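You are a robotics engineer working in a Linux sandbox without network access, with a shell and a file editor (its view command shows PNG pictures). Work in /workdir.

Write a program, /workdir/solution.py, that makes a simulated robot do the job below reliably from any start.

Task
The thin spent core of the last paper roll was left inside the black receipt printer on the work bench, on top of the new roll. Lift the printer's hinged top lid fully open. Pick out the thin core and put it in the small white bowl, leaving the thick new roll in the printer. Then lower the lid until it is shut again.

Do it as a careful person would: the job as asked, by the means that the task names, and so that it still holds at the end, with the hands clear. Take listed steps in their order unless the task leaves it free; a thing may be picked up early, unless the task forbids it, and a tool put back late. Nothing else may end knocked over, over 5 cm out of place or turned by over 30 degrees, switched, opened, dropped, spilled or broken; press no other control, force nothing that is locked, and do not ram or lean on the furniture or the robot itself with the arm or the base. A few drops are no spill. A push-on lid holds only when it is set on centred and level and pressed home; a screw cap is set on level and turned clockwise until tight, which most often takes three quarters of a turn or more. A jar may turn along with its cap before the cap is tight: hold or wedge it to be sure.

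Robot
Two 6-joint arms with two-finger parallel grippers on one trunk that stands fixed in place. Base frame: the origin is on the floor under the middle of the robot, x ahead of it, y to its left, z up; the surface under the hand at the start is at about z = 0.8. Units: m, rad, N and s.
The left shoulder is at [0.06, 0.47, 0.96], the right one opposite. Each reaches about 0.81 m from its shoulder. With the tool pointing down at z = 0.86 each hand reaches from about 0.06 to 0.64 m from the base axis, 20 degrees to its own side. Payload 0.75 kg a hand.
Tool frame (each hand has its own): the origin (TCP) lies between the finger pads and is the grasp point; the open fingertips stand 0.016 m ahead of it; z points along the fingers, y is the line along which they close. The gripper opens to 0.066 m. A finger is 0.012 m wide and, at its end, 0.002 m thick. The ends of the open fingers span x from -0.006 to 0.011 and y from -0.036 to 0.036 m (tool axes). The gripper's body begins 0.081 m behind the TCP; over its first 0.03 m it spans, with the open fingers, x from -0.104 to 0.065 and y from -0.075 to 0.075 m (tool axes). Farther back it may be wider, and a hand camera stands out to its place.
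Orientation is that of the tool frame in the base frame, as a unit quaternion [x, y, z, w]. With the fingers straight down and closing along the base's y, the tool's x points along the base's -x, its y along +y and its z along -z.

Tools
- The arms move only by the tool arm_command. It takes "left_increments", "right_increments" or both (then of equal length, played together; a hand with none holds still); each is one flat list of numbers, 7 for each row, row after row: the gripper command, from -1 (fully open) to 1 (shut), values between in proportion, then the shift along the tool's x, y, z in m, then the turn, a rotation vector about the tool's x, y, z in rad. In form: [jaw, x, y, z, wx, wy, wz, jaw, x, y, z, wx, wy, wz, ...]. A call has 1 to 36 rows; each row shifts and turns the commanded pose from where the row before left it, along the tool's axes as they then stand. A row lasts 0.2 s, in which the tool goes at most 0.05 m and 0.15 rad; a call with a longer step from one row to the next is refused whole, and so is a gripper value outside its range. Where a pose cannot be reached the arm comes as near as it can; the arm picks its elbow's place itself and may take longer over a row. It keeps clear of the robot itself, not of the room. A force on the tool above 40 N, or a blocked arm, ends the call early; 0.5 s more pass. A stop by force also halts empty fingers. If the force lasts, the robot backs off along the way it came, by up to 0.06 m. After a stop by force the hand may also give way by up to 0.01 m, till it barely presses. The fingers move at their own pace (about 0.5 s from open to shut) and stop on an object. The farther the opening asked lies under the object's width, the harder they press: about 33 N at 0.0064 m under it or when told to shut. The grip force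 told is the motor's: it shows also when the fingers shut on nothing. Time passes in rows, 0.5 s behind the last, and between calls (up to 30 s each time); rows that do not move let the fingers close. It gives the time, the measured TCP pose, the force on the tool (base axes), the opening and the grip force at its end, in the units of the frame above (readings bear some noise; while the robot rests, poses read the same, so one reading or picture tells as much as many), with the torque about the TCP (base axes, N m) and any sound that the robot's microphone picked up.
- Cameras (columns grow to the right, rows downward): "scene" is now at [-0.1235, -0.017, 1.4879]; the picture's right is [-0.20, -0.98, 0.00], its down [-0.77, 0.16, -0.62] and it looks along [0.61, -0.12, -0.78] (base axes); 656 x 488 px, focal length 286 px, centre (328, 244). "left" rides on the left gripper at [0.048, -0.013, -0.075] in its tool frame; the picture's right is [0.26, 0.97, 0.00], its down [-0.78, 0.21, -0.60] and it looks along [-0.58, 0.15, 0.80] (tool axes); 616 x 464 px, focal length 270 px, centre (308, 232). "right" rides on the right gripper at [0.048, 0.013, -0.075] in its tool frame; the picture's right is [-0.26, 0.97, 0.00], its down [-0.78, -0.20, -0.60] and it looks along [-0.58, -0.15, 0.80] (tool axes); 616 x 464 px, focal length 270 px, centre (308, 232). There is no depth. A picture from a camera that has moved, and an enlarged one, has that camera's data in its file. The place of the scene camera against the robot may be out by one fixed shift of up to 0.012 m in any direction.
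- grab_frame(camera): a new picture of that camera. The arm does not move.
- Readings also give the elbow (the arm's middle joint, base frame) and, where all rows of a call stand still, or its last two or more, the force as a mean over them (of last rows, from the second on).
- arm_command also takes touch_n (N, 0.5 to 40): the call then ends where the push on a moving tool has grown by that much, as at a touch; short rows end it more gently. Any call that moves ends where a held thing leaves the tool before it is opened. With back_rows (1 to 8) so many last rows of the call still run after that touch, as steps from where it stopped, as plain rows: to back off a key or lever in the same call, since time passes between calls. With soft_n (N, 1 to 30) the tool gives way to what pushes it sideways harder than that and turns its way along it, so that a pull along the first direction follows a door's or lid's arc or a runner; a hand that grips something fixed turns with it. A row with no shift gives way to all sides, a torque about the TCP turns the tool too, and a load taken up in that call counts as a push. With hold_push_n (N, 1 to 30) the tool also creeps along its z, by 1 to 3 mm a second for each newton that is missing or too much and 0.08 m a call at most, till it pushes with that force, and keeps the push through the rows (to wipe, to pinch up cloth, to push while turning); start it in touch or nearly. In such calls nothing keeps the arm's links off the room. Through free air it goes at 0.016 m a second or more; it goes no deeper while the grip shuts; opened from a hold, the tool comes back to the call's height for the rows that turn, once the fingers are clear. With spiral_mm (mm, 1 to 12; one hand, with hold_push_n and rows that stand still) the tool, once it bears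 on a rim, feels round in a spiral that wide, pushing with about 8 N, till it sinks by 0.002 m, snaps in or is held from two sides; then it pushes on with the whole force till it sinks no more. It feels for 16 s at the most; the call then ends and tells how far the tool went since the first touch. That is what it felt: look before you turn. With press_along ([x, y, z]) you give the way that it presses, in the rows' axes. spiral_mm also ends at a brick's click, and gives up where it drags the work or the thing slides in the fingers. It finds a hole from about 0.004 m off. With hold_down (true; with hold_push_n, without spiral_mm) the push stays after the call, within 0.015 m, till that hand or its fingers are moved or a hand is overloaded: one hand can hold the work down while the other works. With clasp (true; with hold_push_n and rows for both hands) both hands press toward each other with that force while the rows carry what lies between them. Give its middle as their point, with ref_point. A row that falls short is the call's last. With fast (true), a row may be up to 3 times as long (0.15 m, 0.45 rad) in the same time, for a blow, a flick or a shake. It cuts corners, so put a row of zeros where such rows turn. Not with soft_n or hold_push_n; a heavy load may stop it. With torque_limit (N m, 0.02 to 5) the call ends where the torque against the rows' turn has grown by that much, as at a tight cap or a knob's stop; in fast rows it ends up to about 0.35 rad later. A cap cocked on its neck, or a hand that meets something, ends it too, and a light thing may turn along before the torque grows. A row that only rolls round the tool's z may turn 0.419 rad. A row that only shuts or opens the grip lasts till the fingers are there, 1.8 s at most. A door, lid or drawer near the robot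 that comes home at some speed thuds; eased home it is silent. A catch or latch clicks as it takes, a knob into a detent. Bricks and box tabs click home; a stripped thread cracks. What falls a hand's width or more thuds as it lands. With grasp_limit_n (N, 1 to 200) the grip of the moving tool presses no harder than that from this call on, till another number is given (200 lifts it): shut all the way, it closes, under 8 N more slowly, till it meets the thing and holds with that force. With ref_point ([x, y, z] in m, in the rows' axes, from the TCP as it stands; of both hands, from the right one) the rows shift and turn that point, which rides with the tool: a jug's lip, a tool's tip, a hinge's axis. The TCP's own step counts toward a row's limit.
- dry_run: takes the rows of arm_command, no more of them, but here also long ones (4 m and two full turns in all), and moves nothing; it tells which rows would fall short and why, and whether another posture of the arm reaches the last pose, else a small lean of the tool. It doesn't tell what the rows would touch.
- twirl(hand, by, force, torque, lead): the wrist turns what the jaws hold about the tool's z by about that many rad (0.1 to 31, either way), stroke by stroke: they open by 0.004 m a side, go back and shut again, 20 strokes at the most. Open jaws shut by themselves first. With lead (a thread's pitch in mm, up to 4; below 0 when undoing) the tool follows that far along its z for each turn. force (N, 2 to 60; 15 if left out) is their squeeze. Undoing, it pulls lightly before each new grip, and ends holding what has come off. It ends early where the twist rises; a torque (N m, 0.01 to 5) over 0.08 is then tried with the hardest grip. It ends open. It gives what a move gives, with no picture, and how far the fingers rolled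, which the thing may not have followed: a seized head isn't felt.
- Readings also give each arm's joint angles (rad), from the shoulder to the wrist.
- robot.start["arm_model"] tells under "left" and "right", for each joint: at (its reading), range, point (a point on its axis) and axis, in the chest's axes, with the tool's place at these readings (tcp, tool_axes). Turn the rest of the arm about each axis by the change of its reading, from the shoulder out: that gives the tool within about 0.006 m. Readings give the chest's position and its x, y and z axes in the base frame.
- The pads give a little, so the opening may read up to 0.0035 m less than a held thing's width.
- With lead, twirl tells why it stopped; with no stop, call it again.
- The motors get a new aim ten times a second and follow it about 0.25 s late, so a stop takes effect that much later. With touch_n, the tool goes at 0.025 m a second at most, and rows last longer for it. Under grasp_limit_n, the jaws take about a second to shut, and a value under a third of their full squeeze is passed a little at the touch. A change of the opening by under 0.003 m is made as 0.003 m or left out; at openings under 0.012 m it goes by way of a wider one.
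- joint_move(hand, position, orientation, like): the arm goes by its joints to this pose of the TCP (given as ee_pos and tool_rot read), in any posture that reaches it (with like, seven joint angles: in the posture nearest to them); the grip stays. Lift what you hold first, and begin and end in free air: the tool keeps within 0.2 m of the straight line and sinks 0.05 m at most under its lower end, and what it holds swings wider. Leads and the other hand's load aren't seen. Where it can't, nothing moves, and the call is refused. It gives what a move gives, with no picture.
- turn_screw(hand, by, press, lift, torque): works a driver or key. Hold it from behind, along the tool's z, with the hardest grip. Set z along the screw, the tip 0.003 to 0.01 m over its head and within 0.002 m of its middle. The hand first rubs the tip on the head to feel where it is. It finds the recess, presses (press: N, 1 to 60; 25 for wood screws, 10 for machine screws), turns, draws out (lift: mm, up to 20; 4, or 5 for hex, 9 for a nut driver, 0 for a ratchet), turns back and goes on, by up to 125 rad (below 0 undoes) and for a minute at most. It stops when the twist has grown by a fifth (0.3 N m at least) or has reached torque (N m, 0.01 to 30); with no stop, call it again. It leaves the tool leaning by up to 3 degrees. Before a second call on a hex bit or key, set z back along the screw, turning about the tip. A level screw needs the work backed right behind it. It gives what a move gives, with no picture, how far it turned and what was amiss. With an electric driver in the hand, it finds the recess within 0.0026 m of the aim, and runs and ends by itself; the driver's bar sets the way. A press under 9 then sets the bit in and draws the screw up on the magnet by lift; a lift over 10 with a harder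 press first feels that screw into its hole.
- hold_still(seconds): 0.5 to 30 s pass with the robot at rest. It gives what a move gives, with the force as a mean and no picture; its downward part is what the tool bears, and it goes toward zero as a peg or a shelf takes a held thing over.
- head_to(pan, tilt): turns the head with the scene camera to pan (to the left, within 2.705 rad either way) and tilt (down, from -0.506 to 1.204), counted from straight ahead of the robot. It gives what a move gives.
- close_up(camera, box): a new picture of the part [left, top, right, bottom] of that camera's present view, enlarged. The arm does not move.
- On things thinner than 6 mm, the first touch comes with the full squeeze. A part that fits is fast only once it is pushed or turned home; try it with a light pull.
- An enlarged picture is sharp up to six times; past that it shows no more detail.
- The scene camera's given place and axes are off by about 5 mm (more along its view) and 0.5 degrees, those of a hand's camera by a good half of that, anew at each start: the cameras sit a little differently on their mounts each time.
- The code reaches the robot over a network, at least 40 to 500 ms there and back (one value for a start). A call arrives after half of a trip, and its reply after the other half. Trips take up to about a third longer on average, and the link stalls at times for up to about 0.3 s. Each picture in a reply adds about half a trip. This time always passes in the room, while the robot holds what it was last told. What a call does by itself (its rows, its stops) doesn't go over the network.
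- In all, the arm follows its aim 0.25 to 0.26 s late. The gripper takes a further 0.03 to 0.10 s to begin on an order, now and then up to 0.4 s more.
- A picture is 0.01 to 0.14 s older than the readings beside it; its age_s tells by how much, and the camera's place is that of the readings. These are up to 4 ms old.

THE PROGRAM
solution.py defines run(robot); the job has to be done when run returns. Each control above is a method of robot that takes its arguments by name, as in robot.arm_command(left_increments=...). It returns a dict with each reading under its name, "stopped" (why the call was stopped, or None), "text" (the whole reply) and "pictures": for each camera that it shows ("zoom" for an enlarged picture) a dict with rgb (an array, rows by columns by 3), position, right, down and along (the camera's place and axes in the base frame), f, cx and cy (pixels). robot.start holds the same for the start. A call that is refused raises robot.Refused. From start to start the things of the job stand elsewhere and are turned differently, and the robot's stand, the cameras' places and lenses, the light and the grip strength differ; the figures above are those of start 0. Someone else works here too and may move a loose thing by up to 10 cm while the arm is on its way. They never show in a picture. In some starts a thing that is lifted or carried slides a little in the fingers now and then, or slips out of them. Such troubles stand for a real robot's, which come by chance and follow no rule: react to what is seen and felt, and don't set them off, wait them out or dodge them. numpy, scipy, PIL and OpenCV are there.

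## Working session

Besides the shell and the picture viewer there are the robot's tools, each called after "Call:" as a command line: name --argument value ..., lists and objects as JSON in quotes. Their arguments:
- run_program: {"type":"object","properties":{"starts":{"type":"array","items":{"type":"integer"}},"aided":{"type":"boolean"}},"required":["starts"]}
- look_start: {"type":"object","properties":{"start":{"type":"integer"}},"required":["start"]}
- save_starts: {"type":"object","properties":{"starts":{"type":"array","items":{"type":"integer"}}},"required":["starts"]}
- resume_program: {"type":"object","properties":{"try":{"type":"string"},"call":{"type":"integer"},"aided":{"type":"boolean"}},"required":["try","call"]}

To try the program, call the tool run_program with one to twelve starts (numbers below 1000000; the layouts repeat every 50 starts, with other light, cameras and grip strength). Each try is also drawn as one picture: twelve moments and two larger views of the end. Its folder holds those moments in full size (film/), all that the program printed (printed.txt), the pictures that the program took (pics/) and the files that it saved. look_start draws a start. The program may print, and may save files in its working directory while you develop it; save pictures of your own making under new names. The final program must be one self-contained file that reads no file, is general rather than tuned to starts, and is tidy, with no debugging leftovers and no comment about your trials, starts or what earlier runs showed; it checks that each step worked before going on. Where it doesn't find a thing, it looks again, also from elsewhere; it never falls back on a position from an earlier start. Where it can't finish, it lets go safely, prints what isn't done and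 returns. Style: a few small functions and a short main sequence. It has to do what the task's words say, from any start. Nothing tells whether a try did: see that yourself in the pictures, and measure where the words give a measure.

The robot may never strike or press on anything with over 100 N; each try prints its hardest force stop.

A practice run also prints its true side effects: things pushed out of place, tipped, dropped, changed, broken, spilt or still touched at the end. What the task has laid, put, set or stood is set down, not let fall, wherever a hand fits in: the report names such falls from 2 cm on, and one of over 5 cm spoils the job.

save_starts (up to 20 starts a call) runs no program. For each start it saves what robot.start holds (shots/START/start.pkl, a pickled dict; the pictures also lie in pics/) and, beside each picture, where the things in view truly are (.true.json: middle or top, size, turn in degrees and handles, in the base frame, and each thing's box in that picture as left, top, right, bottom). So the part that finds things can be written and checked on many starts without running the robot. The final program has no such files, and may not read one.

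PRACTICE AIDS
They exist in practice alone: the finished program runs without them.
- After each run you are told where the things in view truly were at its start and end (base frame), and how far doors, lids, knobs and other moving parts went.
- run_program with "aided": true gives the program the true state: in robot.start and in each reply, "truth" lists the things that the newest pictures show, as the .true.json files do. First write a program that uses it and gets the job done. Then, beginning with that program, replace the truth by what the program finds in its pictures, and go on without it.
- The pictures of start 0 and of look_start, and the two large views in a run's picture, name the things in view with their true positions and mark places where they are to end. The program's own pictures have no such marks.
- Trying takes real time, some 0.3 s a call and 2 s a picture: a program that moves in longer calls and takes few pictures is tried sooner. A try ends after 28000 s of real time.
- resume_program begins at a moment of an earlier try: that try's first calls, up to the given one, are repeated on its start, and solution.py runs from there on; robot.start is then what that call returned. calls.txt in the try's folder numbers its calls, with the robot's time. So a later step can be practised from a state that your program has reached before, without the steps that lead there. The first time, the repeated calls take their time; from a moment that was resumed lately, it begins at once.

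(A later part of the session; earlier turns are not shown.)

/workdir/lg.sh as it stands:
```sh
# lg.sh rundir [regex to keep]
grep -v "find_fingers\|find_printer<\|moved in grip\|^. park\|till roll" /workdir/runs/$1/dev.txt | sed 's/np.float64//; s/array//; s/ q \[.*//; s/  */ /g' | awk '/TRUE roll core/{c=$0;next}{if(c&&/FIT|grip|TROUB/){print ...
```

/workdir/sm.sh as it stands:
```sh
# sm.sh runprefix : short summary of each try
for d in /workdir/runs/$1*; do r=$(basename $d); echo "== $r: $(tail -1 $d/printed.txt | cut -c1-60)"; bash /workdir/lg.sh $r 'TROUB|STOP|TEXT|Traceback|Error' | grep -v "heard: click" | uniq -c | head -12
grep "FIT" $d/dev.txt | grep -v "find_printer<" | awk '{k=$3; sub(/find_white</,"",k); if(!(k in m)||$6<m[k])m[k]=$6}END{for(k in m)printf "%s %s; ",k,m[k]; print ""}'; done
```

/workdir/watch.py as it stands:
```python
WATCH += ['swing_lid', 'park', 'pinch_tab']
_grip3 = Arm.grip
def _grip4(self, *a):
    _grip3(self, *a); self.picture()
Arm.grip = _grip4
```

Call:
run_program --starts '[34,31]' --aided true

```text
start 34: the program ran to its end; ended at 244 s after 210 calls; force stops 0; side effects: none; picture: runs/026_start34/film.png
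truly, at the start (base frame, m): receipt printer paper lid middle [0.474, 0.2, 0.912], turned to -0.0 degrees (shut 0.0, open 95.0); spent roll core middle [0.4, 0.2, 0.94], turned -90.0 degrees; small bowl middle [0.266, -0.006, 0.821], turned 14.0 degrees; receipt printer middle [0.45, 0.2, 0.861], turned -90.0 degrees; leather strap middle [0.515, -0.5, 0.802], turned -92.0 degrees; ribbon bracelet middle [0.525, 0.44, 0.811], turned -90.0 degrees; leather strap middle [0.57, -0.48, 0.802], turned -90.0 degrees
truly, at the end (base frame, m): receipt printer paper lid middle [0.473, 0.202, 0.912], turned to -0.0 degrees (shut 0.0, open 95.0); spent roll core middle [0.325, 0.059, 0.828], turned -90.0 degrees; small bowl middle [0.325, 0.058, 0.821], turned 13.0 degrees; ribbon bracelet middle [0.525, 0.44, 0.811], turned -90.0 degrees; receipt printer middle [0.449, 0.202, 0.861], turned -90.0 degrees; leather strap middle [0.515, -0.5, 0.802], turned -92.0 degrees; sponge middle [0.55, 0.6, 0.816]; leather strap middle [0.57, -0.48, 0.802], turned -90.0 degrees; corded bracelet middle [0.55, -0.29, 0.808], turned -90.0 degrees; box lid middle [0.642, 0.41, 0.832], turned -86.0 degrees; gift box middle [0.642, 0.41, 0.816], turned -86.0 degrees
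truly, parts that move: receipt printer paper lid turns from 0 (shut) to 95 (open) degrees: -0 at the start, -0 to 95 on the way, -0 at the end; teal fob key ring turns from -120 (shut) to 120 (open) degrees: -0.1 at the start, -0.1 to -0.1 on the way, -0.1 at the end; brown fob key ring turns from -120 (shut) to 120 (open) degrees: -0.1 at the start, -0.1 to -0.1 on the way, -0.1 at the end; brown fob rivet slides from 0 (shut) to 3 (open) mm: 0 at the start, 0 to 0 on the way, 0 at the end
Trying again: the right hand does not see the core where it was
Done: the core is in the bowl and the lid is shut.

start 31: the program ran to its end; ended at 172 s after 146 calls; force stops 0; side effects: none; picture: runs/026_start31/film.png
truly, at the start (base frame, m): receipt printer paper lid middle [0.474, 0.15, 0.912], turned to -0.0 degrees (shut 0.0, open 95.0); spent roll core middle [0.4, 0.15, 0.94], turned -90.0 degrees; small bowl middle [0.361, -0.019, 0.821], turned -20.0 degrees; receipt printer middle [0.45, 0.15, 0.861], turned -90.0 degrees; leather strap middle [0.515, -0.55, 0.802], turned -92.0 degrees
truly, at the end (base frame, m): receipt printer paper lid middle [0.467, 0.154, 0.912], turned to -0.0 degrees (shut 0.0, open 95.0); spent roll core middle [0.362, -0.02, 0.828], turned -88.0 degrees; small bowl middle [0.361, -0.019, 0.821], turned -20.0 degrees; ribbon bracelet middle [0.525, 0.39, 0.811], turned -90.0 degrees; leather strap middle [0.515, -0.55, 0.802], turned -92.0 degrees; sponge middle [0.55, 0.55, 0.816]; corded bracelet middle [0.55, -0.34, 0.808], turned -90.0 degrees; receipt printer middle [0.443, 0.153, 0.861], turned -89.0 degrees; leather strap middle [0.57, -0.53, 0.802], turned -90.0 degrees; press lever middle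 [0.749, -0.364, 1.098], turned to -0.0 degrees (shut 0.0, open 63.0); box lid middle [0.642, 0.36, 0.832], turned -86.0 degrees
truly, parts that move: receipt printer paper lid turns from 0 (shut) to 95 (open) degrees: -0 at the start, -0 to 95 on the way, -0 at the end; press ram slides from 0 (shut) to 30 (open) mm: 0 at the start, 0 to 0 on the way, 0 at the end; burnishing wheel turns from 0 (shut) to 360 (open) degrees: -0 at the start, -0 to -0 on the way, -0 at the end; brown fob rivet slides from 0 (shut) to 3 (open) mm: 0 at the start, 0 to 0 on the way, 0 at the end; brown fob key ring turns from -120 (shut) to 120 (open) degrees: -0.1 at the start, -0.1 to -0.1 on the way, -0.1 at the end; teal fob rivet slides from 0 (shut) to 3 (open) mm: 0 at the start, 0 to 0 on the way, 0 at the end; teal fob key ring turns from -120 (shut) to 120 (open) degrees: -0.1 at the start, -0.1 to -0.1 on the way, -0.1 at the end; press lever turns from 0 (shut) to 63 (open) degrees: -0 at the start, -0 to -0 on the way, -0 at the end
Done: the core is in the bowl and the lid is shut.
```

```bash
cd /workdir; bash lg.sh 026_start34 | awk '/pinch_tab/{f=1} f' | head -75; grep -n "park" runs/026_start34/dev.txt | sed 's/  */ /g' | cut -c1-170 | head -20
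```

```text
l pinch_tab t73 to [0.389 0.203 0.949] err [ 0.4 -2.2 0.7] rot [ 0. -0.2 -0.2] w 0.0655 F [-9. 9. 2.]
l pinch_tab t74 to [0.389 0.203 0.949] err [ 1.1 -0.9 7.6] rot [-0.9 -0.6 -0.4] w 0.0655 F [ 7. -13. -5.]
l pinch_tab t76 to [0.389 0.203 0.949] err [1.3 0.4 1.1] rot [-0.1 -0.2 -0. ] w 0.0655 F [-0. -0. 4.]
l pinch_tab t78 to [0.389 0.203 0.934] err [ 2.2 -1.4 5.3] rot [ 0.5 -0.8 -0.4] w 0.0655 F [ 1. -2. 11.]
 grip [(0.0499, 20.5), (0.066, 0.1)]
 TRUE paper lid 20.4
 TRUE pt printer ([0.449, 0.201, 0.861], -90.0, 0)
l swing_lid t84 to [0.41 0.204 0.993] err [-1.4 -0.4 -3.3] rot [ 0.6 0.6 -0.1] w 0.0499 F [ -2. 2. -10.]
 TRUE paper lid 20.5
 TRUE paper lid 20.7
 TRUE paper lid 45.9
l swing_lid t87 to [0.457 0.204 1.04 ] err [-2.6 -0.2 -1.3] rot [-0.3 0.3 0.3] w 0.0499 F [-13. 8. -2.]
 TRUE paper lid 46.1
 TRUE paper lid 71.0
l swing_lid t91 to [0.519 0.205 1.062] err [-3. -0.7 0.4] rot [-1.1 0.2 0.7] w 0.0499 F [-13. 9. -2.]
 TRUE paper lid 71.1
 TRUE paper lid 95.0
 TRUE pt printer ([0.45, 0.201, 0.861], -90.0, 0)
l swing_lid t95 to [0.584 0.205 1.057] err [-3.6 -2.3 2.7] rot [-0.7 0.2 0.2] w 0.0497 F [-20. 12. -1.]
 grip [(0.0655, 0.1), (0.066, 0.0)]
 TRUE paper lid 93.1
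 find_printer (([0.4548, 0.2011, 0.8 ]), (0.2)) 92.0
 FIT 27 find_white<find_bowl white share 0.97 x [ 8.7 -2.5 1.1 0. ]
 find_bowl (([ 0.2707, -0.0085, 0.8011]), (0.0)) 
 find_printer (([0.4549, 0.2012, 0.8 ]), (0.2)) 92.1
 FIT 31 find_white<find_core white share 0.95 x [-6.6 -6.3 2.3 -2.3]
 find_core (([ 0.3963, -0.0043, 0.8133]), (-0.1)) 
r take_core t117 to [ 0.326 -0.004 0.97 ] err [ 1.2 -2.6 -7.7] rot [-1.1 0.2 -0.1] w 0.046 F [ -6. -17. -2.]
 TRUE small bowl ([0.297, 0.027, 0.821], 13.0, 0)
r close_in t118 to [ 0.326 -0.004 0.891] err [-0. -1.1 -3.1] rot [-0.7 -0. 0. ] w 0.046 F [1. 3. 5.]
 TRUE small bowl ([0.306, 0.038, 0.821], 13.0, 0)
 FIT 32 sight<close_in any share 0.48 x [ -6.3 -8.6 -2.9 -7.2 23.7 -31.1]
TROUBLE the right hand does not see the core where it was
 grip [(0.0655, 0.1), (0.066, 0.0)]
 TRUE small bowl ([0.325, 0.058, 0.821], 13.0, 0)
 FIT 34 find_white<find_bowl white share 0.95 x [-11.8 6.4 0.9 -0. ]
 find_bowl (([0.3302, 0.0564, 0.8009]), (-0.0)) 
 find_printer (([0.4549, 0.2012, 0.8 ]), (0.2)) 92.0
 FIT 38 find_white<find_core white share 0.84 x [-11. -0.5 0.8 4.1]
 find_core (([ 0.3979, -0.0045, 0.8118]), (0.2)) 
r take_core t143 to [ 0.412 -0.035 0.97 ] err [ 0.4 -0.9 4.7] rot [-0. -0.4 0.8] w 0.046 F [-16. -18. -5.]
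r close_in t144 to [ 0.412 -0.035 0.902] err [ 1.4 -0.2 2.1] rot [-0. -0.7 0.2] w 0.046 F [2. 2. 6.]
 FIT 39 sight<close_in any share 0.92 x [ 8.8 -2.8 -1.4 -5.5 -25.6 -58.6]
r close_in t147 to [ 0.406 -0.016 0.869] err [ 2.6 -1.1 0.7] rot [ 0.3 -0.2 -0. ] w 0.046 F [3. 1. 6.]
 FIT 40 sight<close_in any share 0.93 x [ 0.2 -0.7 -0. -1.5 -10.3 -0.1]
r close_in t149 to [ 0.403 -0.008 0.841] err [-0.9 -1.1 -3.1] rot [-0.7 0.3 -0.3] w 0.046 F [-4. -5. 4.]
r close_in t150 to [ 0.403 -0.008 0.841] err [-0. 0.4 -4.1] rot [-0.2 -0.1 0.1] w 0.046 F [ 9. 10. 1.]
r close_in t151 to [ 0.403 -0.008 0.841] err [-2.2 -0.5 -4.1] rot [-0.4 0.5 0.1] w 0.046 F [-3. -3. -5.]
r close_in t152 to [ 0.403 -0.008 0.841] err [-1. -0.3 -3.8] rot [-0.3 0.2 0.3] w 0.046 F [13. 17. -2.]
 FIT 41 sight<close_in any share 0.91 x [-0.4 -0.8 0.5 -0.8 -0.3 -0.1]
r take_core t154 to [ 0.403 -0.007 0.824] err [-0.6 -1.9 -0.5] rot [-0.2 0.3 -0.1] w 0.046 F [ -8. -10. 3.]
 grip [(0.0655, 0.1), (0.0221, 9.6)]
r take_core t160 to [ 0.403 -0.007 0.869] err [ 0.1 -1.5 -5.5] rot [-0.4 0.4 -0.1] w 0.0221 F [ 2. 0. -8.]
 TRUE roll core ([0.391, -0.004, 0.852], -1.0, 1)
 FIT 42 find_held<take_core any share 0.73 x [ 0.9 -0. 0. -16.6 -3.6]
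r make_way t168 to [ 0.375 -0.168 0.856] err [ 3.3 -4.3 4.8] rot [ 0.2 -0.2 -1.1] w 0.0221 F [1. 1. 6.]
 TRUE roll core ([0.37, -0.166, 0.849], -92.0, 17)
 FIT 43 find_white<find_bowl white share 0.95 x [ 4.1 -9.6 1. -0. ]
 find_bowl (([0.3301, 0.0564, 0.801 ]), (-0.0)) 
r lay_in_bowl t173 to [0.33 0.032 0.907] err [-0.6 -1.5 -7.6] rot [-0.7 0.5 -0. ] w 0.0221 F [-11. -19. -2.]
 TRUE roll core ([0.322, 0.038, 0.888], -91.0, 19)
 FIT 44 find_held<lay_in_bowl any share 0.82 x [-0.1 0.1 0.2 -5.3 -1.3]
r close_in t176 to [0.33 0.032 0.907] err [-0.2 -0.2 -0.2] rot [-0. 0.1 0. ] w 0.0221 F [ 2. 2. -7.]
 TRUE roll core ([0.323, 0.04, 0.896], -91.0, 19)
 FIT 45 sight<close_in white share 0.99 x [-2.3 -2.5 -1.7 0.4 12.2 2.6]
r lay_in_bowl t178 to [0.33 0.05 0.883] err [ 0.7 -0. -0.3] rot [ 0.1 -0.2 -0. ] w 0.0221 F [2. 3. 5.]
 TRUE roll core ([0.326, 0.06, 0.872], -91.0, 19)
 FIT 46 find_held<lay_in_bowl any share 0.78 x [-0. -0. -0.1 1.9 -0.2]
r close_in t181 to [0.33 0.05 0.883] err [-0.7 0.4 -1.6] rot [0. 0.1 0.4] w 0.0221 F [-12. -21. -2.]
 TRUE roll core ([0.325, 0.061, 0.871], -90.0, 19)
 FIT 47 sight<close_in white share 0.98 x [ 0.2 0.5 1.3 1.5 -1.6 1.4]
r lay_core t183 to [0.33 0.05 0.878] err [0.4 0.3 0.3] rot [-0.1 -0.1 -0.1] w 0.0221 F [ -6. -11. 2.]
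r lay_core t186 to [0.33 0.05 0.848] err [0. 0.3 1.2] rot [-0.1 -0.1 -0.1] w 0.0221 F [1. 3. 6.]
 TRUE roll core ([0.326, 0.06, 0.838], -91.0, 19)
 grip [(0.0655, 0.0), (0.032, 0.0)]
5:l park t1 to [0.3 0.288 1.16 ] err [0.2 0.8 2.2] rot [-0.2 -0.8 -0. ] w 0.066 F [12. -7. 10.] q [-0.14 1.39 -0. 1.89]
6:l park t3 to [0.3 0.44 1.1 ] err [-1.4 0.9 1.9] rot [-0.5 -0.9 0.1] w 0.066 F [12. -3. 10.] q [-0.51 1.92 0. 1.54]
7: FIT 1 find_fingers<park black share 0.66 x [ 3.9 -2.3 -1.1]
8:r park t5 to [ 0.3 -0.47 1.159] err [-0.8 -0.6 3. ] rot [-0.2 -0.8 -0.1] w 0.066 F [ 3. 1. -5.] q [-0.35 1.58 -0. 1.9 ]
9:r park t7 to [ 0.3 -0.44 1.1 ] err [-1.4 -0.3 2.2] rot [-0.2 -0.7 -0.2] w 0.066 F [10. 0. 8.] q [-0.5 1.92 -0.01 1.54]
10: FIT 2 find_fingers<park black share 0.86 x [ 2.6 1. -2.5]
47:l park t49 to [ 0.304 -0.001 1.03 ] err [ 0.1 -0.5 3.8] rot [-0.6 -0.4 -0.2] w 0.0655 F [ 8. -23. 2.] q [ 0.45 1.13 -0.54 1.37]
48:l park t53 to [0.3 0.44 1.1 ] err [-2.6 -3.6 -2. ] rot [-0.9 -0.1 -0.2] w 0.0655 F [ -9. 0. -11.] q [-0.48 1.91 0.06 1.57]
49: FIT 12 find_fingers<park black share 0.68 x [-0. 0. -0.]
89:l park t100 to [0.503 0.204 1.105] err [-1.1 -3. -1.6] rot [ 0.4 -0.1 -0. ] w 0.0655 F [ 13. -12. 3.] q [ 0.11 1.57 -0.85 0.87]
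90:l park t102 to [0.3 0.44 1.1 ] err [-2.7 -1. 2.2] rot [-0.5 -1.4 -0.3] w 0.0655 F [11. -1. 6.] q [-0.52 1.92 0.01 1.53]
92: FIT 23 find_fingers<park black share 0.77 x [-0. -0. -0.2]
114:r park t124 to [ 0.3 -0.006 1.03 ] err [ 0.6 1.8 -16.8] rot [-2.1 0.3 -0.2] w 0.066 F [ 7. 22. 1.] q [ 0.48 1.16 -0.6 1.41]
115:r park t128 to [ 0.3 -0.44 1.1 ] err [2.9 3. 1.4] rot [ 0. -0.6 -0.2] w 0.066 F [ 3. 2. -7.] q [-0.49 1.91 -0.01 1.54]
116: FIT 33 find_fingers<park black share 0.90 x [ 0. -0. -0.]
172:r park t193 to [0.3 0.051 1.03 ] err [-1. 1.4 0.6] rot [-0.2 0.2 0. ] w 0.066 F [16. 32. 10.] q [0.76 0.51 0.1 1.66]
173:r park t197 to [ 0.3 -0.44 1.1 ] err [-5. 1.1 9. ] rot [ 0.5 -2.4 -0. ] w 0.066 F [ 4. 2. -6.] q [-0.53 1.91 -0.01 1.57]
174: FIT 48 find_fingers<park black share 0.89 x [-0. -0. 0.1]
212:l park t241 to [0.314 0.202 1.03 ] err [-1. 0.1 -1.1] rot [ 0.1 -0.1 -0.4] w 0.0658 F [ 7. -13. -2.] q [-0.15 2.17 -1.11 1.1 ]
213:l park t243 to [0.3 0.44 1.1 ] err [ 0.1 -1.2 0.2] rot [-0.8 -0.9 -0.4] w 0.0658 F [ -9. -1. -10.] q [-0.51 1.94 -0. 1.52]
```

```bash
cd /workdir && cat runs/025_start31/calls.txt | awk '{printf "%s:%s:%s ", $1,$2,substr($4,1,5)}'; echo; ls runs/025_start31/pics/*.png | xargs -n1 basename | tr '\n' ' '; bash sm.sh 026
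```

```text
1:1.4:arm_c 2:3.6:arm_c 3:3.7:grab_ 4:5.3:arm_c 5:6.7:arm_c 6:6.8:grab_ 7:7.3:grab_ 8:7.8:close 9:9.3:grab_ 10:9.9:close 11:10.2:grab_ 12:10.5:close 13:16.9:arm_c 14:17.9:arm_c 15:19.4:arm_c 16:20.8:arm_c 17:20.9:grab_ 18:23.2:arm_c 19:23.3:grab_ 20:25.6:arm_c 21:25.7:grab_ 22:26.9:arm_c 23:27.1:grab_ 24:28.9:arm_c 25:31.9:arm_c 26:32.7:arm_c 27:35.2:arm_c 28:36.0:arm_c 29:36.9:arm_c 30:38.3:arm_c 31:40.8:arm_c 32:45.3:arm_c 33:45.4:grab_ 34:45.9:grab_ 35:46.4:close 36:47.9:grab_ 37:48.3:close 38:48.6:grab_ 39:49.0:close 40:55.1:arm_c 41:56.1:arm_c 42:57.6:arm_c 43:59.2:arm_c 44:59.3:grab_ 45:61.5:arm_c 46:61.6:grab_ 47:63.9:arm_c 48:64.0:grab_ 49:65.2:arm_c 50:66.9:arm_c 51:67.9:arm_c 52:68.0:grab_ 53:70.1:arm_c 54:72.9:arm_c 55:73.7:arm_c 56:76.2:arm_c 57:77.0:arm_c 58:77.1:grab_ 59:78.6:arm_c 60:85.0:arm_c 61:85.8:arm_c 62:86.0:grab_ 63:86.6:close 64:88.4:arm_c 65:92.2:arm_c 66:92.3:grab_ 67:96.0:arm_c 68:96.1:grab_ 69:99.0:arm_c 70:100.7:arm_c 71:102.3:arm_c 72:103.1:arm_c 73:106.0:arm_c 74:106.8:arm_c 75:109.9:arm_c 76:110.7:arm_c 77:113.6:arm_c 78:114.4:arm_c 79:117.2:arm_c 80:118.1:arm_c 81:119.5:arm_c 82:121.9:arm_c 83:125.1:arm_c 84:125.2:grab_ 85:126.3:arm_c 86:127.2:arm_c 87:127.3:grab_ 88:127.8:close 89:129.9:arm_c 90:130.8:arm_c 91:130.9:grab_ 92:131.3:close 93:132.3:arm_c 94:135.9:arm_c 95:136.7:arm_c 96:136.8:grab_ 97:138.0:arm_c 98:138.1:grab_ 99:139.9:arm_c 100:140.8:arm_c 101:140.8:grab_ 102:142.1:arm_c 103:142.2:grab_ 104:143.4:arm_c 105:144.2:arm_c 106:146.4:arm_c 107:147.7:arm_c 108:150.0:arm_c 109:151.2:arm_c 110:154.1:arm_c 111:157.8:arm_c 112:157.9:grab_ 113:158.2:grab_ 114:158.5:close 115:158.8:close 116:159.1:grab_ 117:159.6:close 118:164.6:arm_c 119:164.7:grab_ 120:169.2:arm_c 121:169.4:grab_ 122:172.7:arm_c 123:173.7:arm_c 124:174.8:arm_c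 125:175.9:arm_c 126:177.3:arm_c 127:179.1:arm_c 128:180.0:arm_c 129:182.9:arm_c 130:183.8:arm_c 131:186.7:arm_c 132:187.6:arm_c 133:190.4:arm_c 134:191.3:arm_c 135:194.2:arm_c 136:195.0:arm_c 137:196.2:arm_c 138:199.1:arm_c 139:201.8:arm_c 140:201.9:grab_ 141:202.3:grab_ 142:202.9:close 
000_left.png 000_right.png 000_scene.png 003_left.png 007_right.png 008_scene.png 009_zoom.png 010_scene.png 011_zoom.png 012_scene.png 013_zoom.png 019_right.png 022_right.png 024_right.png 026_right.png 039_right.png 040_scene.png 041_zoom.png 042_scene.png 043_zoom.png 044_scene.png 045_zoom.png 051_right.png 054_right.png 056_right.png 061_right.png 068_right.png 074_scene.png 075_zoom.png 079_left.png 081_left.png 101_left.png 104_scene.png 105_zoom.png 108_scene.png 109_zoom.png 113_right.png 116_right.png 119_right.png 121_right.png 132_right.png 133_scene.png 134_zoom.png 135_zoom.png 136_scene.png 137_zoom.png 139_left.png 142_left.png 164_left.png 165_scene.png 166_zoom.png == 026_start31: Done: the core is in the bowl and the lid is shut.
find_fingers<park 0.77; find_core 0.95; sight<close_in 0.67; find_held<take_core 0.85; find_bowl 0.91; find_held<lay_in_bowl 0.91; 
== 026_start34: Done: the core is in the bowl and the lid is shut.
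      1 TROUBLE the right hand does not see the core where it was
find_fingers<park 0.66; find_core 0.19; sight<close_in 0.48; find_held<take_core 0.73; find_bowl 0.95; find_held<lay_in_bowl 0.78; 
```

```bash
cd /workdir && sed -n '50,100p' runs/026_start34/dev.txt | sed 's/np.float64//; s/array//; s/  */ /g' | cut -c1-170; echo ------; grep -n -A14 "swing_lid" runs/026_start31/dev.txt | sed 's/np.float64//; s/array//; s/  */ /g' | cut -c1-170 | grep -v "till roll\|roll core" | head -32
```

```text
 FIT 13 find_printer<g black share 0.81 x [ 1.6 -2. 0. 10.2 0. ]
 FIT 14 find_printer<g black share 0.44 x [ 4.1 -1.1 -3.7 5.6 -23.9]
 FIT 15 find_printer<g black share 0.38 x [ 9.7 0.9 11.6 -7.5 -195.3]
 find_printer (([0.4516, 0.204 , 0.8 ]), (0.6)) 0.0
 FIT 16 find_white<find_bowl white share 0.97 x [-2.3 10.1 -0.2 0. ]
 find_bowl (([ 0.2677, -0.0039, 0.7998]), (0.0)) 
 FIT 17 find_white<find_core white share 0.26 x [ 2.7 -14.5 -0.3 3.8]
 FIT 18 find_white<find_core white share 0.19 x [1.5 7.3 0.4 3.8]
 FIT 19 find_white<find_core white share 0.33 x [-13.2 -11.5 -1.5 7.9]
 FIT 20 find_white<find_core white share 0.28 x [ -0.8 -15.1 -0.6 6.7]
 find_core None 
l close_in t66 to [0.279 0.202 0.997] err [-0.3 0.9 -1.4] rot [0.2 0.1 0.5] w 0.0655 F [-1. 13. -2.] q [-0.13 2.25 -1.09 1.13]
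 FIT 21 sight<close_in black share 0.74 x [ -2.8 2.6 -1.5 -15.3 11.2 -87.7]
l close_in t70 to [0.354 0.203 0.967] err [ 0.5 1.1 -0. ] rot [0.1 0. 0.4] w 0.0655 F [-8. 10. 1.] q [-0. 2.21 -1.26 0.89]
 FIT 22 sight<close_in black share 0.66 x [ 1.5 0.9 -0.4 2.7 0.7 -7.1]
l pinch_tab t73 to [0.389 0.203 0.949] err [ 0.4 -2.2 0.7] rot [ 0. -0.2 -0.2] w 0.0655 F [-9. 9. 2.] q [ 0.09 2.17 -1.35 0.8 ]
l pinch_tab t74 to [0.389 0.203 0.949] err [ 1.1 -0.9 7.6] rot [-0.9 -0.6 -0.4] w 0.0655 F [ 7. -13. -5.] q [ 0.06 2.17 -1.35 0.79]
l pinch_tab t76 to [0.389 0.203 0.949] err [1.3 0.4 1.1] rot [-0.1 -0.2 -0. ] w 0.0655 F [-0. -0. 4.] q [ 0.08 2.18 -1.35 0.8 ]
l pinch_tab t78 to [0.389 0.203 0.934] err [ 2.2 -1.4 5.3] rot [ 0.5 -0.8 -0.4] w 0.0655 F [ 1. -2. 11.] q [ 0.11 2.18 -1.4 0.8 ]
 grip [(0.0499, 20.5), (0.066, 0.1)]
 moved in grip [ 0.1 -0.2 -0.1]
 TRUE paper lid 20.4
 TRUE pt printer ([0.449, 0.201, 0.861], -90.0, 0)
l swing_lid t84 to [0.41 0.204 0.993] err [-1.4 -0.4 -3.3] rot [ 0.6 0.6 -0.1] w 0.0499 F [ -2. 2. -10.] q [ 0.03 2.07 -1.2 0.81]
 TRUE paper lid 20.5
 TRUE till roll ([0.465, 0.204, 0.846], -90.0, 2)
 TRUE paper lid 20.7
 TRUE paper lid 45.9
l swing_lid t87 to [0.457 0.204 1.04 ] err [-2.6 -0.2 -1.3] rot [-0.3 0.3 0.3] w 0.0499 F [-13. 8. -2.] q [ 0.04 1.88 -1.06 0.79]
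 TRUE paper lid 46.1
 TRUE paper lid 71.0
l swing_lid t91 to [0.519 0.205 1.062] err [-3. -0.7 0.4] rot [-1.1 0.2 0.7] w 0.0499 F [-13. 9. -2.] q [ 0.15 1.65 -0.93 0.76]
 TRUE paper lid 71.1
 TRUE paper lid 95.0
 TRUE pt printer ([0.45, 0.201, 0.861], -90.0, 0)
l swing_lid t95 to [0.584 0.205 1.057] err [-3.6 -2.3 2.7] rot [-0.7 0.2 0.2] w 0.0497 F [-20. 12. -1.] q [ 0.32 1.42 -0.83 0.72]
 grip [(0.0655, 0.1), (0.066, 0.0)]
 TRUE paper lid 93.1
 moved in grip [ 2.1 1.4 -3.7]
l park t100 to [0.503 0.204 1.105] err [-1.1 -3. -1.6] rot [ 0.4 -0.1 -0. ] w 0.0655 F [ 13. -12. 3.] q [ 0.11 1.57 -0.85 0.87]
l park t102 to [0.3 0.44 1.1 ] err [-2.7 -1. 2.2] rot [-0.5 -1.4 -0.3] w 0.0655 F [11. -1. 6.] q [-0.52 1.92 0.01 1.53]
 TRUE till roll ([0.466, 0.204, 0.846], -90.0, 1)
 FIT 23 find_fingers<park black share 0.77 x [-0. -0. -0.2]
 FIT 24 find_printer<g black share 0.53 x [ 5.2 7.2 -3.7 -3.1 0. ]
 FIT 25 find_printer<g black share 0.68 x [ 5.8 7.5 -4.7 -2.4 526.2]
 FIT 26 find_printer<g black share 0.77 x [ 4.8 7.1 -3.3 2.8 69.2]
 find_printer (([0.4548, 0.2011, 0.8 ]), (0.2)) 92.0
 FIT 27 find_white<find_bowl white share 0.97 x [ 8.7 -2.5 1.1 0. ]
 find_bowl (([ 0.2707, -0.0085, 0.8011]), (0.0)) 
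 FIT 28 find_printer<g black share 0.53 x [-6.1 19.6 -1.5 -5. -0. ]
 FIT 29 find_printer<g black share 0.65 x [ -6.1 19.4 -1.4 -5.8 381.5]
------
64:l swing_lid t69 to [0.407 0.144 0.993] err [-3.1 -1.2 -7.3] rot [ 0.5 1. -0.3] w 0.0496 F [-5. 4. -8.] q [ 0.15 1.92 -1.13 0.86]
65- TRUE paper lid 18.0
67- TRUE paper lid 44.8
68:l swing_lid t73 to [0.454 0.144 1.04 ] err [-2. -0.9 0. ] rot [-0.4 0.2 0. ] w 0.0498 F [-14. 12. -1.] q [ 0.15 1.73 -1.01 0.86]
69- TRUE paper lid 44.9
70- TRUE paper lid 69.9
72:l swing_lid t77 to [0.516 0.145 1.062] err [-1.9 -0.7 4.3] rot [-1.5 0.1 0.5] w 0.05 F [-14. 11. 1.] q [ 0.25 1.5 -0.89 0.84]
73- TRUE paper lid 70.0
74- TRUE paper lid 95.0
75:l swing_lid t81 to [0.582 0.145 1.057] err [-0.3 -0.8 7.4] rot [-1.5 -0.4 0.4] w 0.0496 F [-16. 10. 2.] q [ 0.42 1.26 -0.8 0.8 ]
76- grip [(0.0656, 0.1), (0.0214, 10.0)]
77- moved in grip [ 1. -0.8 -10.1]
78-l park t85 to [0.502 0.143 1.104] err [ 3.1 0.3 -11.1] rot [1.1 0.8 0.1] w 0.0656 F [ 15. -16. 3.] q [ 0.23 1.43 -0.82 0.93]
79-l park t89 to [0.3 0.44 1.1 ] err [-0.2 0.4 -1.2] rot [-0.6 0.2 0.1] w 0.0656 F [10. -2. 6.] q [-0.5 1.93 0.05 1.55]
80- FIT 18 find_fingers<park black share 0.83 x [ 0.1 -0. -0.4]
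81- FIT 19 find_printer<g black share 0.52 x [ 1.2 11.2 -3.7 -0.8 -0. ]
82- FIT 20 find_printer<g black share 0.66 x [ 1.4 11. -3.8 -3.7 425. ]
83- FIT 21 find_printer<g black share 0.79 x [ 1.4 11.2 -3.9 -0.4 133.4]
84- find_printer (([0.4514, 0.1452, 0.8 ]), (-0.0)) 95.6
85- FIT 22 find_white<find_bowl white share 0.91 x [-12.5 3.6 1.1 0. ]
86- find_bowl (([ 0.3615, -0.0264, 0.8011]), (0.0)) 
88-r lay_in_bowl t100 to [ 0.362 -0.079 0.903] err [ 1.9 -1.1 -0.8] rot [-0. 0.3 -0.5] w 0.0214 F [-10. -10. 2.] q [0.32 1.85 0.8 0.63]
--
133:l swing_lid t151 to [0.519 0.145 1.063] err [ 1.5 0.7 -4.3] rot [-0.6 0.1 1. ] w 0.0496 F [ 14. -15. 4.] q [ 0.28 1.52 -0.99 0.84]
134- TRUE paper lid 71.1
135- TRUE paper lid 45.0
136:l swing_lid t155 to [0.458 0.145 1.041] err [ 2.5 0.5 -6.9] rot [-1. 0.5 1.4] w 0.0496 F [ 15. -14. -2.] q [ 0.18 1.73 -1.09 0.87]
137- TRUE paper lid 44.9
138- TRUE paper lid 22.1
139- TRUE pt printer ([0.447, 0.153, 0.861], -89.0, 0)
141:l swing_lid t159 to [0.412 0.145 0.996] err [ 4.2 2.3 -3.7] rot [0.1 0. 0.6] w 0.0498 F [11. -8. -1.] q [ 0.17 1.92 -1.21 0.89]
142- TRUE paper lid 22.0
```

```bash
cd /workdir && cat > probe.py <<'E'
def run(robot):
    s = robot.start
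    print('tcp', s['left_ee_pos'], 'w', s['left_gripper_width'], 'F', s['left_force'])
    for cam in ('scene', 'left'):
        r = robot.grab_frame(camera=cam)
        print([(t['name'][-9:], t.get('now'), t['centre']) for t in r['truth'] if 'printer' in t['name']])
    robot.close_up(camera='scene', box=[200, 90, 330, 280])
E
cp probe.py solution.py
```

```text
(no output)
```

Call:
resume_program --try "025_start34" --call 72 --aided true

```text
start 34: the program ran to its end; ended at 93 s after 3 calls; force stops 0; side effects: printer lid is still touched; picture: runs/027_start34/film.png
truly, at the start (base frame, m): receipt printer paper lid middle [0.474, 0.2, 0.912], turned to -0.0 degrees (shut 0.0, open 95.0); spent roll core middle [0.4, 0.2, 0.94], turned -90.0 degrees; small bowl middle [0.266, -0.006, 0.821], turned 14.0 degrees; receipt printer middle [0.45, 0.2, 0.861], turned -90.0 degrees; leather strap middle [0.515, -0.5, 0.802], turned -92.0 degrees; ribbon bracelet middle [0.525, 0.44, 0.811], turned -90.0 degrees; leather strap middle [0.57, -0.48, 0.802], turned -90.0 degrees
truly, at the end (base frame, m): receipt printer paper lid middle [0.565, 0.199, 0.971], turned to 95.0 degrees (shut 0.0, open 95.0); spent roll core middle [0.393, -0.002, 0.811], turned 0.0 degrees; small bowl middle [0.266, -0.006, 0.821], turned 14.0 degrees; receipt printer cord middle [0.59, 0.176, 0.836]; receipt printer plug middle [0.648, 0.2, 0.821], turned -90.0 degrees; till roll middle [0.466, 0.204, 0.847], turned -91.0 degrees; receipt printer middle [0.45, 0.201, 0.863], turned -91.0 degrees; braided bracelet middle [0.75, 0.175, 0.813], turned -90.0 degrees; velvet tray middle [0.75, 0.22, 0.811], turned -90.0 degrees; care card middle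 [0.535, 0.028, 0.801], turned -90.0 degrees; box lid middle [0.642, 0.41, 0.832], turned -86.0 degrees; gift box middle [0.642, 0.41, 0.816], turned -86.0 degrees; ink pad middle [0.69, 0.0, 0.808], turned -90.0 degrees; ribbon bracelet middle [0.525, 0.44, 0.811], turned -90.0 degrees; teal fob key ring middle [0.615, -0.068, 0.803], turned to -0.1 degrees (shut -120.0, open 120.0); brown fob key ring middle [0.55, -0.068, 0.803], turned to -0.1 degrees (shut -120.0, open 120.0)
truly, parts that move: receipt printer paper lid turns from 0 (shut) to 95 (open) degrees: -0 at the start, -0 to 95 on the way, 95 at the end; tag drawer slides from 0 (shut) to 320 (open) mm: 0 at the start, 0 to 0 on the way, 0 at the end; teal fob key ring turns from -120 (shut) to 120 (open) degrees: -0.1 at the start, -0.1 to -0.1 on the way, -0.1 at the end; brown fob key ring turns from -120 (shut) to 120 (open) degrees: -0.1 at the start, -0.1 to -0.1 on the way, -0.1 at the end
tcp [0.5848, 0.1987, 1.0618] w 0.0497 F [-17.4, 10.7, -0.6]
[('paper lid', 95.0, [0.565, 0.199, 0.971]), ('nter plug', None, [0.648, 0.2, 0.821]), ('t printer', None, [0.45, 0.201, 0.863])]
[('paper lid', 95.0, [0.565, 0.199, 0.971]), ('t printer', None, [0.45, 0.201, 0.863])]
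```

Call:
resume_program --try "025_start34" --call 73 --aided true

```text
start 34: the program ran to its end; ended at 94 s after 3 calls; force stops 0; side effects: none; picture: runs/028_start34/film.png
truly, at the start (base frame, m): receipt printer paper lid middle [0.474, 0.2, 0.912], turned to -0.0 degrees (shut 0.0, open 95.0); spent roll core middle [0.4, 0.2, 0.94], turned -90.0 degrees; small bowl middle [0.266, -0.006, 0.821], turned 14.0 degrees; receipt printer middle [0.45, 0.2, 0.861], turned -90.0 degrees; leather strap middle [0.515, -0.5, 0.802], turned -92.0 degrees; ribbon bracelet middle [0.525, 0.44, 0.811], turned -90.0 degrees; leather strap middle [0.57, -0.48, 0.802], turned -90.0 degrees
truly, at the end (base frame, m): receipt printer paper lid middle [0.554, 0.199, 0.973], turned to 90.2 degrees (shut 0.0, open 95.0); spent roll core middle [0.393, -0.002, 0.811], turned 0.0 degrees; small bowl middle [0.266, -0.006, 0.821], turned 14.0 degrees; receipt printer cord middle [0.589, 0.176, 0.836]; receipt printer plug middle [0.648, 0.2, 0.821], turned -90.0 degrees; till roll middle [0.465, 0.204, 0.845], turned -91.0 degrees; receipt printer middle [0.449, 0.201, 0.861], turned -91.0 degrees; braided bracelet middle [0.75, 0.175, 0.813], turned -90.0 degrees; velvet tray middle [0.75, 0.22, 0.811], turned -90.0 degrees; box lid middle [0.642, 0.41, 0.832], turned -86.0 degrees; care card middle [0.535, 0.028, 0.801], turned -90.0 degrees; gift box middle [0.642, 0.41, 0.816], turned -86.0 degrees; ink pad middle [0.69, 0.0, 0.808], turned -90.0 degrees; ribbon bracelet middle [0.525, 0.44, 0.811], turned -90.0 degrees; rubber stamp middle [0.84, 0.055, 0.839], turned -90.0 degrees; teal fob key ring middle [0.615, -0.068, 0.803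], turned to -0.1 degrees (shut -120.0, open 120.0)
truly, parts that move: receipt printer paper lid turns from 0 (shut) to 95 (open) degrees: -0 at the start, -0 to 95 on the way, 90.2 at the end; teal fob key ring turns from -120 (shut) to 120 (open) degrees: -0.1 at the start, -0.1 to -0.1 on the way, -0.1 at the end
tcp [0.5879, 0.2025, 1.0603] w 0.0658 F [-5.4, 3.4, 2.2]
[('paper lid', 90.2, [0.554, 0.199, 0.973]), ('t printer', None, [0.449, 0.201, 0.861])]
[('paper lid', 90.2, [0.554, 0.199, 0.973]), ('t printer', None, [0.449, 0.201, 0.861])]
```

Call:
resume_program --try "025_start34" --call 74 --aided true

```text
start 34: the program ran to its end; ended at 97 s after 3 calls; force stops 0; side effects: none; picture: runs/029_start34/film.png
truly, at the start (base frame, m): receipt printer paper lid middle [0.474, 0.2, 0.912], turned to -0.0 degrees (shut 0.0, open 95.0); spent roll core middle [0.4, 0.2, 0.94], turned -90.0 degrees; small bowl middle [0.266, -0.006, 0.821], turned 14.0 degrees; receipt printer middle [0.45, 0.2, 0.861], turned -90.0 degrees; leather strap middle [0.515, -0.5, 0.802], turned -92.0 degrees; ribbon bracelet middle [0.525, 0.44, 0.811], turned -90.0 degrees; leather strap middle [0.57, -0.48, 0.802], turned -90.0 degrees
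truly, at the end (base frame, m): receipt printer paper lid middle [0.554, 0.199, 0.973], turned to 90.2 degrees (shut 0.0, open 95.0); spent roll core middle [0.393, -0.002, 0.811], turned 0.0 degrees; small bowl middle [0.266, -0.006, 0.821], turned 14.0 degrees; till roll middle [0.465, 0.204, 0.845], turned -91.0 degrees; receipt printer middle [0.449, 0.201, 0.861], turned -91.0 degrees; receipt printer cord middle [0.589, 0.176, 0.836]; receipt printer plug middle [0.648, 0.2, 0.821], turned -90.0 degrees; care card middle [0.535, 0.028, 0.801], turned -90.0 degrees; box lid middle [0.642, 0.41, 0.832], turned -86.0 degrees; leather strap middle [0.515, -0.5, 0.802], turned -92.0 degrees; ribbon bracelet middle [0.525, 0.44, 0.811], turned -90.0 degrees; braided bracelet middle [0.75, 0.175, 0.813], turned -90.0 degrees; gift box middle [0.642, 0.41, 0.816], turned -86.0 degrees; velvet tray middle [0.75, 0.22, 0.811], turned -90.0 degrees; ink pad middle [0.69, 0.0, 0.808], turned -90.0 degrees; leather strap middle [0.57, -0.48, 0.802], turned -90.0 degrees
truly, parts that move: receipt printer paper lid turns from 0 (shut) to 95 (open) degrees: -0 at the start, -0 to 95 on the way, 90.2 at the end
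tcp [0.5066, 0.2072, 1.115] w 0.0658 F [15.0, -10.8, 2.9]
[('paper lid', 90.2, [0.554, 0.199, 0.973]), ('t printer', None, [0.449, 0.201, 0.861])]
[('paper lid', 90.2, [0.554, 0.199, 0.973]), ('t printer', None, [0.449, 0.201, 0.861])]
```

```bash
cd /workdir; cat > probe.py <<'E'
def run(robot):
    s = robot.start
    print('stopped:', s['stopped'], '| w', s['right_gripper_width'], s['left_gripper_width'])
    print([l for l in s['text'].split('\n') if 'heard' in l or 'sound' in l])
    r = robot.grab_frame(camera='scene')
    print([(t['name'][-9:], t['centre']) for t in r['truth'] if 'core' in t['name']])
E
cp probe.py solution.py; cat runs/025_start37/calls.txt | awk '{printf "%s:%s:%s ", $1,$2,substr($4,1,5)}'
```

```text
1:1.3:arm_c 2:3.5:arm_c 3:3.6:grab_ 4:5.1:arm_c 5:6.3:arm_c 6:6.4:grab_ 7:6.7:grab_ 8:7.2:close 9:8.6:grab_ 10:8.9:close 11:9.2:grab_ 12:9.5:close 13:14.9:arm_c 14:15.9:arm_c 15:16.0:grab_ 16:18.0:arm_c 17:18.1:grab_ 18:20.3:arm_c 19:20.4:grab_ 20:22.4:arm_c 21:25.1:arm_c 22:25.9:arm_c 23:27.9:arm_c 24:28.7:arm_c 25:28.8:grab_ 26:29.7:arm_c 27:35.6:arm_c 28:36.8:arm_c 29:37.7:arm_c 30:40.0:arm_c 31:41.1:arm_c 32:43.4:arm_c 33:44.6:arm_c 34:47.6:arm_c 35:51.8:arm_c 36:51.9:grab_ 37:52.2:grab_ 38:52.8:close 39:54.0:grab_ 40:54.3:close 41:54.5:grab_ 42:54.9:close 43:55.3:close 44:56.8:head_ 45:56.9:grab_ 46:57.3:close 47:59.3:head_ 48:59.4:grab_ 49:59.7:close 50:60.1:close 51:61.8:head_ 52:61.9:grab_ 53:62.2:close 54:65.8:arm_c 55:65.9:grab_ 56:68.8:arm_c 57:70.0:arm_c 58:70.0:grab_ 59:73.9:arm_c 60:74.0:grab_ 61:76.9:arm_c 62:78.7:arm_c 63:80.5:arm_c 64:81.2:arm_c 65:84.1:arm_c 66:84.9:arm_c 67:87.7:arm_c 68:88.5:arm_c 69:91.4:arm_c 70:92.2:arm_c 71:95.0:arm_c 72:95.8:arm_c 73:97.2:arm_c 74:99.4:arm_c 75:102.5:arm_c 76:102.6:grab_ 77:102.9:grab_ 78:103.4:close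 79:104.6:grab_ 80:104.8:close 81:105.1:close 82:105.3:grab_ 83:105.8:close 84:107.1:grab_ 85:108.5:close 86:114.1:arm_c 87:115.7:arm_c 88:115.8:grab_ 89:117.8:arm_c 90:117.8:grab_ 91:120.0:arm_c 92:120.1:grab_ 93:122.1:arm_c 94:124.7:arm_c 95:125.5:arm_c 96:127.5:arm_c 97:128.3:arm_c 98:128.4:grab_ 99:129.4:arm_c 100:134.3:arm_c 101:135.2:arm_c 102:135.2:grab_ 103:135.5:close 104:136.5:arm_c 105:139.8:arm_c 106:140.6:arm_c 107:140.7:grab_ 108:142.8:arm_c 109:142.9:grab_ 110:144.9:arm_c 111:145.7:arm_c 112:145.8:grab_ 113:147.8:arm_c 114:147.9:grab_ 115:149.1:arm_c 116:149.9:arm_c 117:151.9:arm_c 118:153.6:arm_c 119:155.8:arm_c 120:157.0:arm_c 121:160.2:arm_c 122:163.7:arm_c 123:163.8:grab_ 124:164.0:grab_ 125:164.3:close 126:164.6:close 127:164.8:grab_ 128:165.3:close 129:170.3:arm_c 130:170.3:grab_ 131:175.1:arm_c 132:176.2:arm_c 133:176.3:grab_ 134:180.1:arm_c 135:181.5:arm_c 136:183.1:arm_c 137:183.9:arm_c 138:186.7:arm_c 139:187.5:arm_c 140:190.4:arm_c 141:191.2:arm_c 142:194.6:arm_c 143:195.4:arm_c 144:196.2:arm_c 145:197.6:arm_c 146:199.8:arm_c 147:202.5:arm_c 148:202.6:grab_ 149:202.9:grab_ 150:203.4:close 
```

Call:
resume_program --try "025_start31" --call 27 --aided true

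```text
start 31: the program ran to its end; ended at 35 s after 1 calls; force stops 0; side effects: none; picture: runs/030_start31/film.png
truly, at the start (base frame, m): receipt printer paper lid middle [0.474, 0.15, 0.912], turned to -0.0 degrees (shut 0.0, open 95.0); spent roll core middle [0.4, 0.15, 0.94], turned -90.0 degrees; small bowl middle [0.361, -0.019, 0.821], turned -20.0 degrees; receipt printer middle [0.45, 0.15, 0.861], turned -90.0 degrees; leather strap middle [0.515, -0.55, 0.802], turned -92.0 degrees
truly, at the end (base frame, m): receipt printer paper lid middle [0.474, 0.15, 0.912], turned to -0.0 degrees (shut 0.0, open 95.0); spent roll core middle [0.403, 0.148, 0.94], turned -97.0 degrees; small bowl middle [0.361, -0.019, 0.821], turned -20.0 degrees; receipt printer middle [0.45, 0.15, 0.861], turned -90.0 degrees; care card middle [0.535, -0.022, 0.801], turned -90.0 degrees; receipt printer plug middle [0.648, 0.15, 0.821], turned -90.0 degrees; ribbon bracelet middle [0.525, 0.39, 0.811], turned -90.0 degrees; tag drawer middle [0.407, 0.305, 0.669], slid to 0.0 (shut 0.0, open 0.32); box lid middle [0.642, 0.36, 0.832], turned -86.0 degrees; ink pad middle [0.69, -0.05, 0.808], turned -90.0 degrees; leather key fob middle [0.55, -0.159, 0.803], turned -90.0 degrees; sponge middle [0.55, 0.55, 0.816]; braided bracelet middle [0.75, 0.125, 0.813], turned -90.0 degrees; velvet tray middle [0.75, 0.17, 0.811], turned -90.0 degrees; woven bracelet middle [0.75, 0.215, 0.816], turned -90.0 degrees
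truly, parts that move: receipt printer paper lid turns from 0 (shut) to 95 (open) degrees: -0 at the start, -0 to -0 on the way, -0 at the end; tag drawer slides from 0 (shut) to 320 (open) mm: 0 at the start, 0 to 0 on the way, 0 at the end
stopped: stopped in row 7 (right hand): the held thing left the tool; the commanded pose is now the measured one | w 0.0 0.066
[]
[('roll core', [0.403, 0.148, 0.94])]
```

```bash
cd /workdir && sed -i "s/if 'core' in t\['name'\]/if 'printer' in t['name']/; s/t\['centre'\]) for/t['centre'], t.get('now')) for/" probe.py && cp probe.py solution.py
```

```text
(no output)
```

Call:
resume_program --try "025_start37" --call 142 --aided true

```text
start 37: the program ran to its end; ended at 195 s after 1 calls; force stops 0; side effects: none; picture: runs/031_start37/film.png
truly, at the start (base frame, m): receipt printer paper lid middle [0.524, 0.2, 0.912], turned to -0.0 degrees (shut 0.0, open 95.0); spent roll core middle [0.45, 0.2, 0.94], turned -90.0 degrees; small bowl middle [0.379, 0.008, 0.821], turned -69.0 degrees; receipt printer middle [0.5, 0.2, 0.861], turned -90.0 degrees; leather strap middle [0.565, -0.5, 0.802], turned -92.0 degrees
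truly, at the end (base frame, m): receipt printer paper lid middle [0.525, 0.201, 0.912], turned to -0.0 degrees (shut 0.0, open 95.0); spent roll core middle [0.38, 0.01, 0.828], turned 90.0 degrees; small bowl middle [0.379, 0.008, 0.821], turned -69.0 degrees; receipt printer middle [0.501, 0.202, 0.861], turned -91.0 degrees; receipt printer plug middle [0.698, 0.2, 0.821], turned -90.0 degrees; care card middle [0.585, 0.028, 0.801], turned -90.0 degrees; ribbon bracelet middle [0.575, 0.44, 0.811], turned -90.0 degrees; box lid middle [0.692, 0.41, 0.832], turned -86.0 degrees; tag drawer middle [0.457, 0.355, 0.669], slid to 0.0 (shut 0.0, open 0.32); ink pad middle [0.74, 0.0, 0.808], turned -90.0 degrees; braided bracelet middle [0.8, 0.175, 0.813], turned -90.0 degrees; woven bracelet middle [0.8, 0.265, 0.816], turned -90.0 degrees; velvet tray middle [0.8, 0.22, 0.811], turned -90.0 degrees; leather key fob middle [0.6, -0.109, 0.803], turned -90.0 degrees; leather key fob middle [0.665, -0.109, 0.803], turned -90.0 degrees; leather strap middle [0.565, -0.5, 0.802], turned -92.0 degrees
truly, parts that move: receipt printer paper lid turns from 0 (shut) to 95 (open) degrees: -0 at the start, -0 to 95 on the way, -0 at the end; tag drawer slides from 0 (shut) to 320 (open) mm: 0 at the start, 0 to 0 on the way, 0 at the end; strap drawer slides from 0 (shut) to 320 (open) mm: 0 at the start, 0 to 0 on the way, 0 at the end; press ram slides from 0 (shut) to 30 (open) mm: 0 at the start, 0 to 0 on the way, 0 at the end
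stopped: stopped in row 11 (left hand): the held thing left the tool; the commanded pose is now the measured one | w 0.0654 0.0091
['heard: click']
[('paper lid', [0.525, 0.201, 0.912], -0.0), ('t printer', [0.501, 0.202, 0.861], None), ('nter plug', [0.698, 0.2, 0.821], None)]
```

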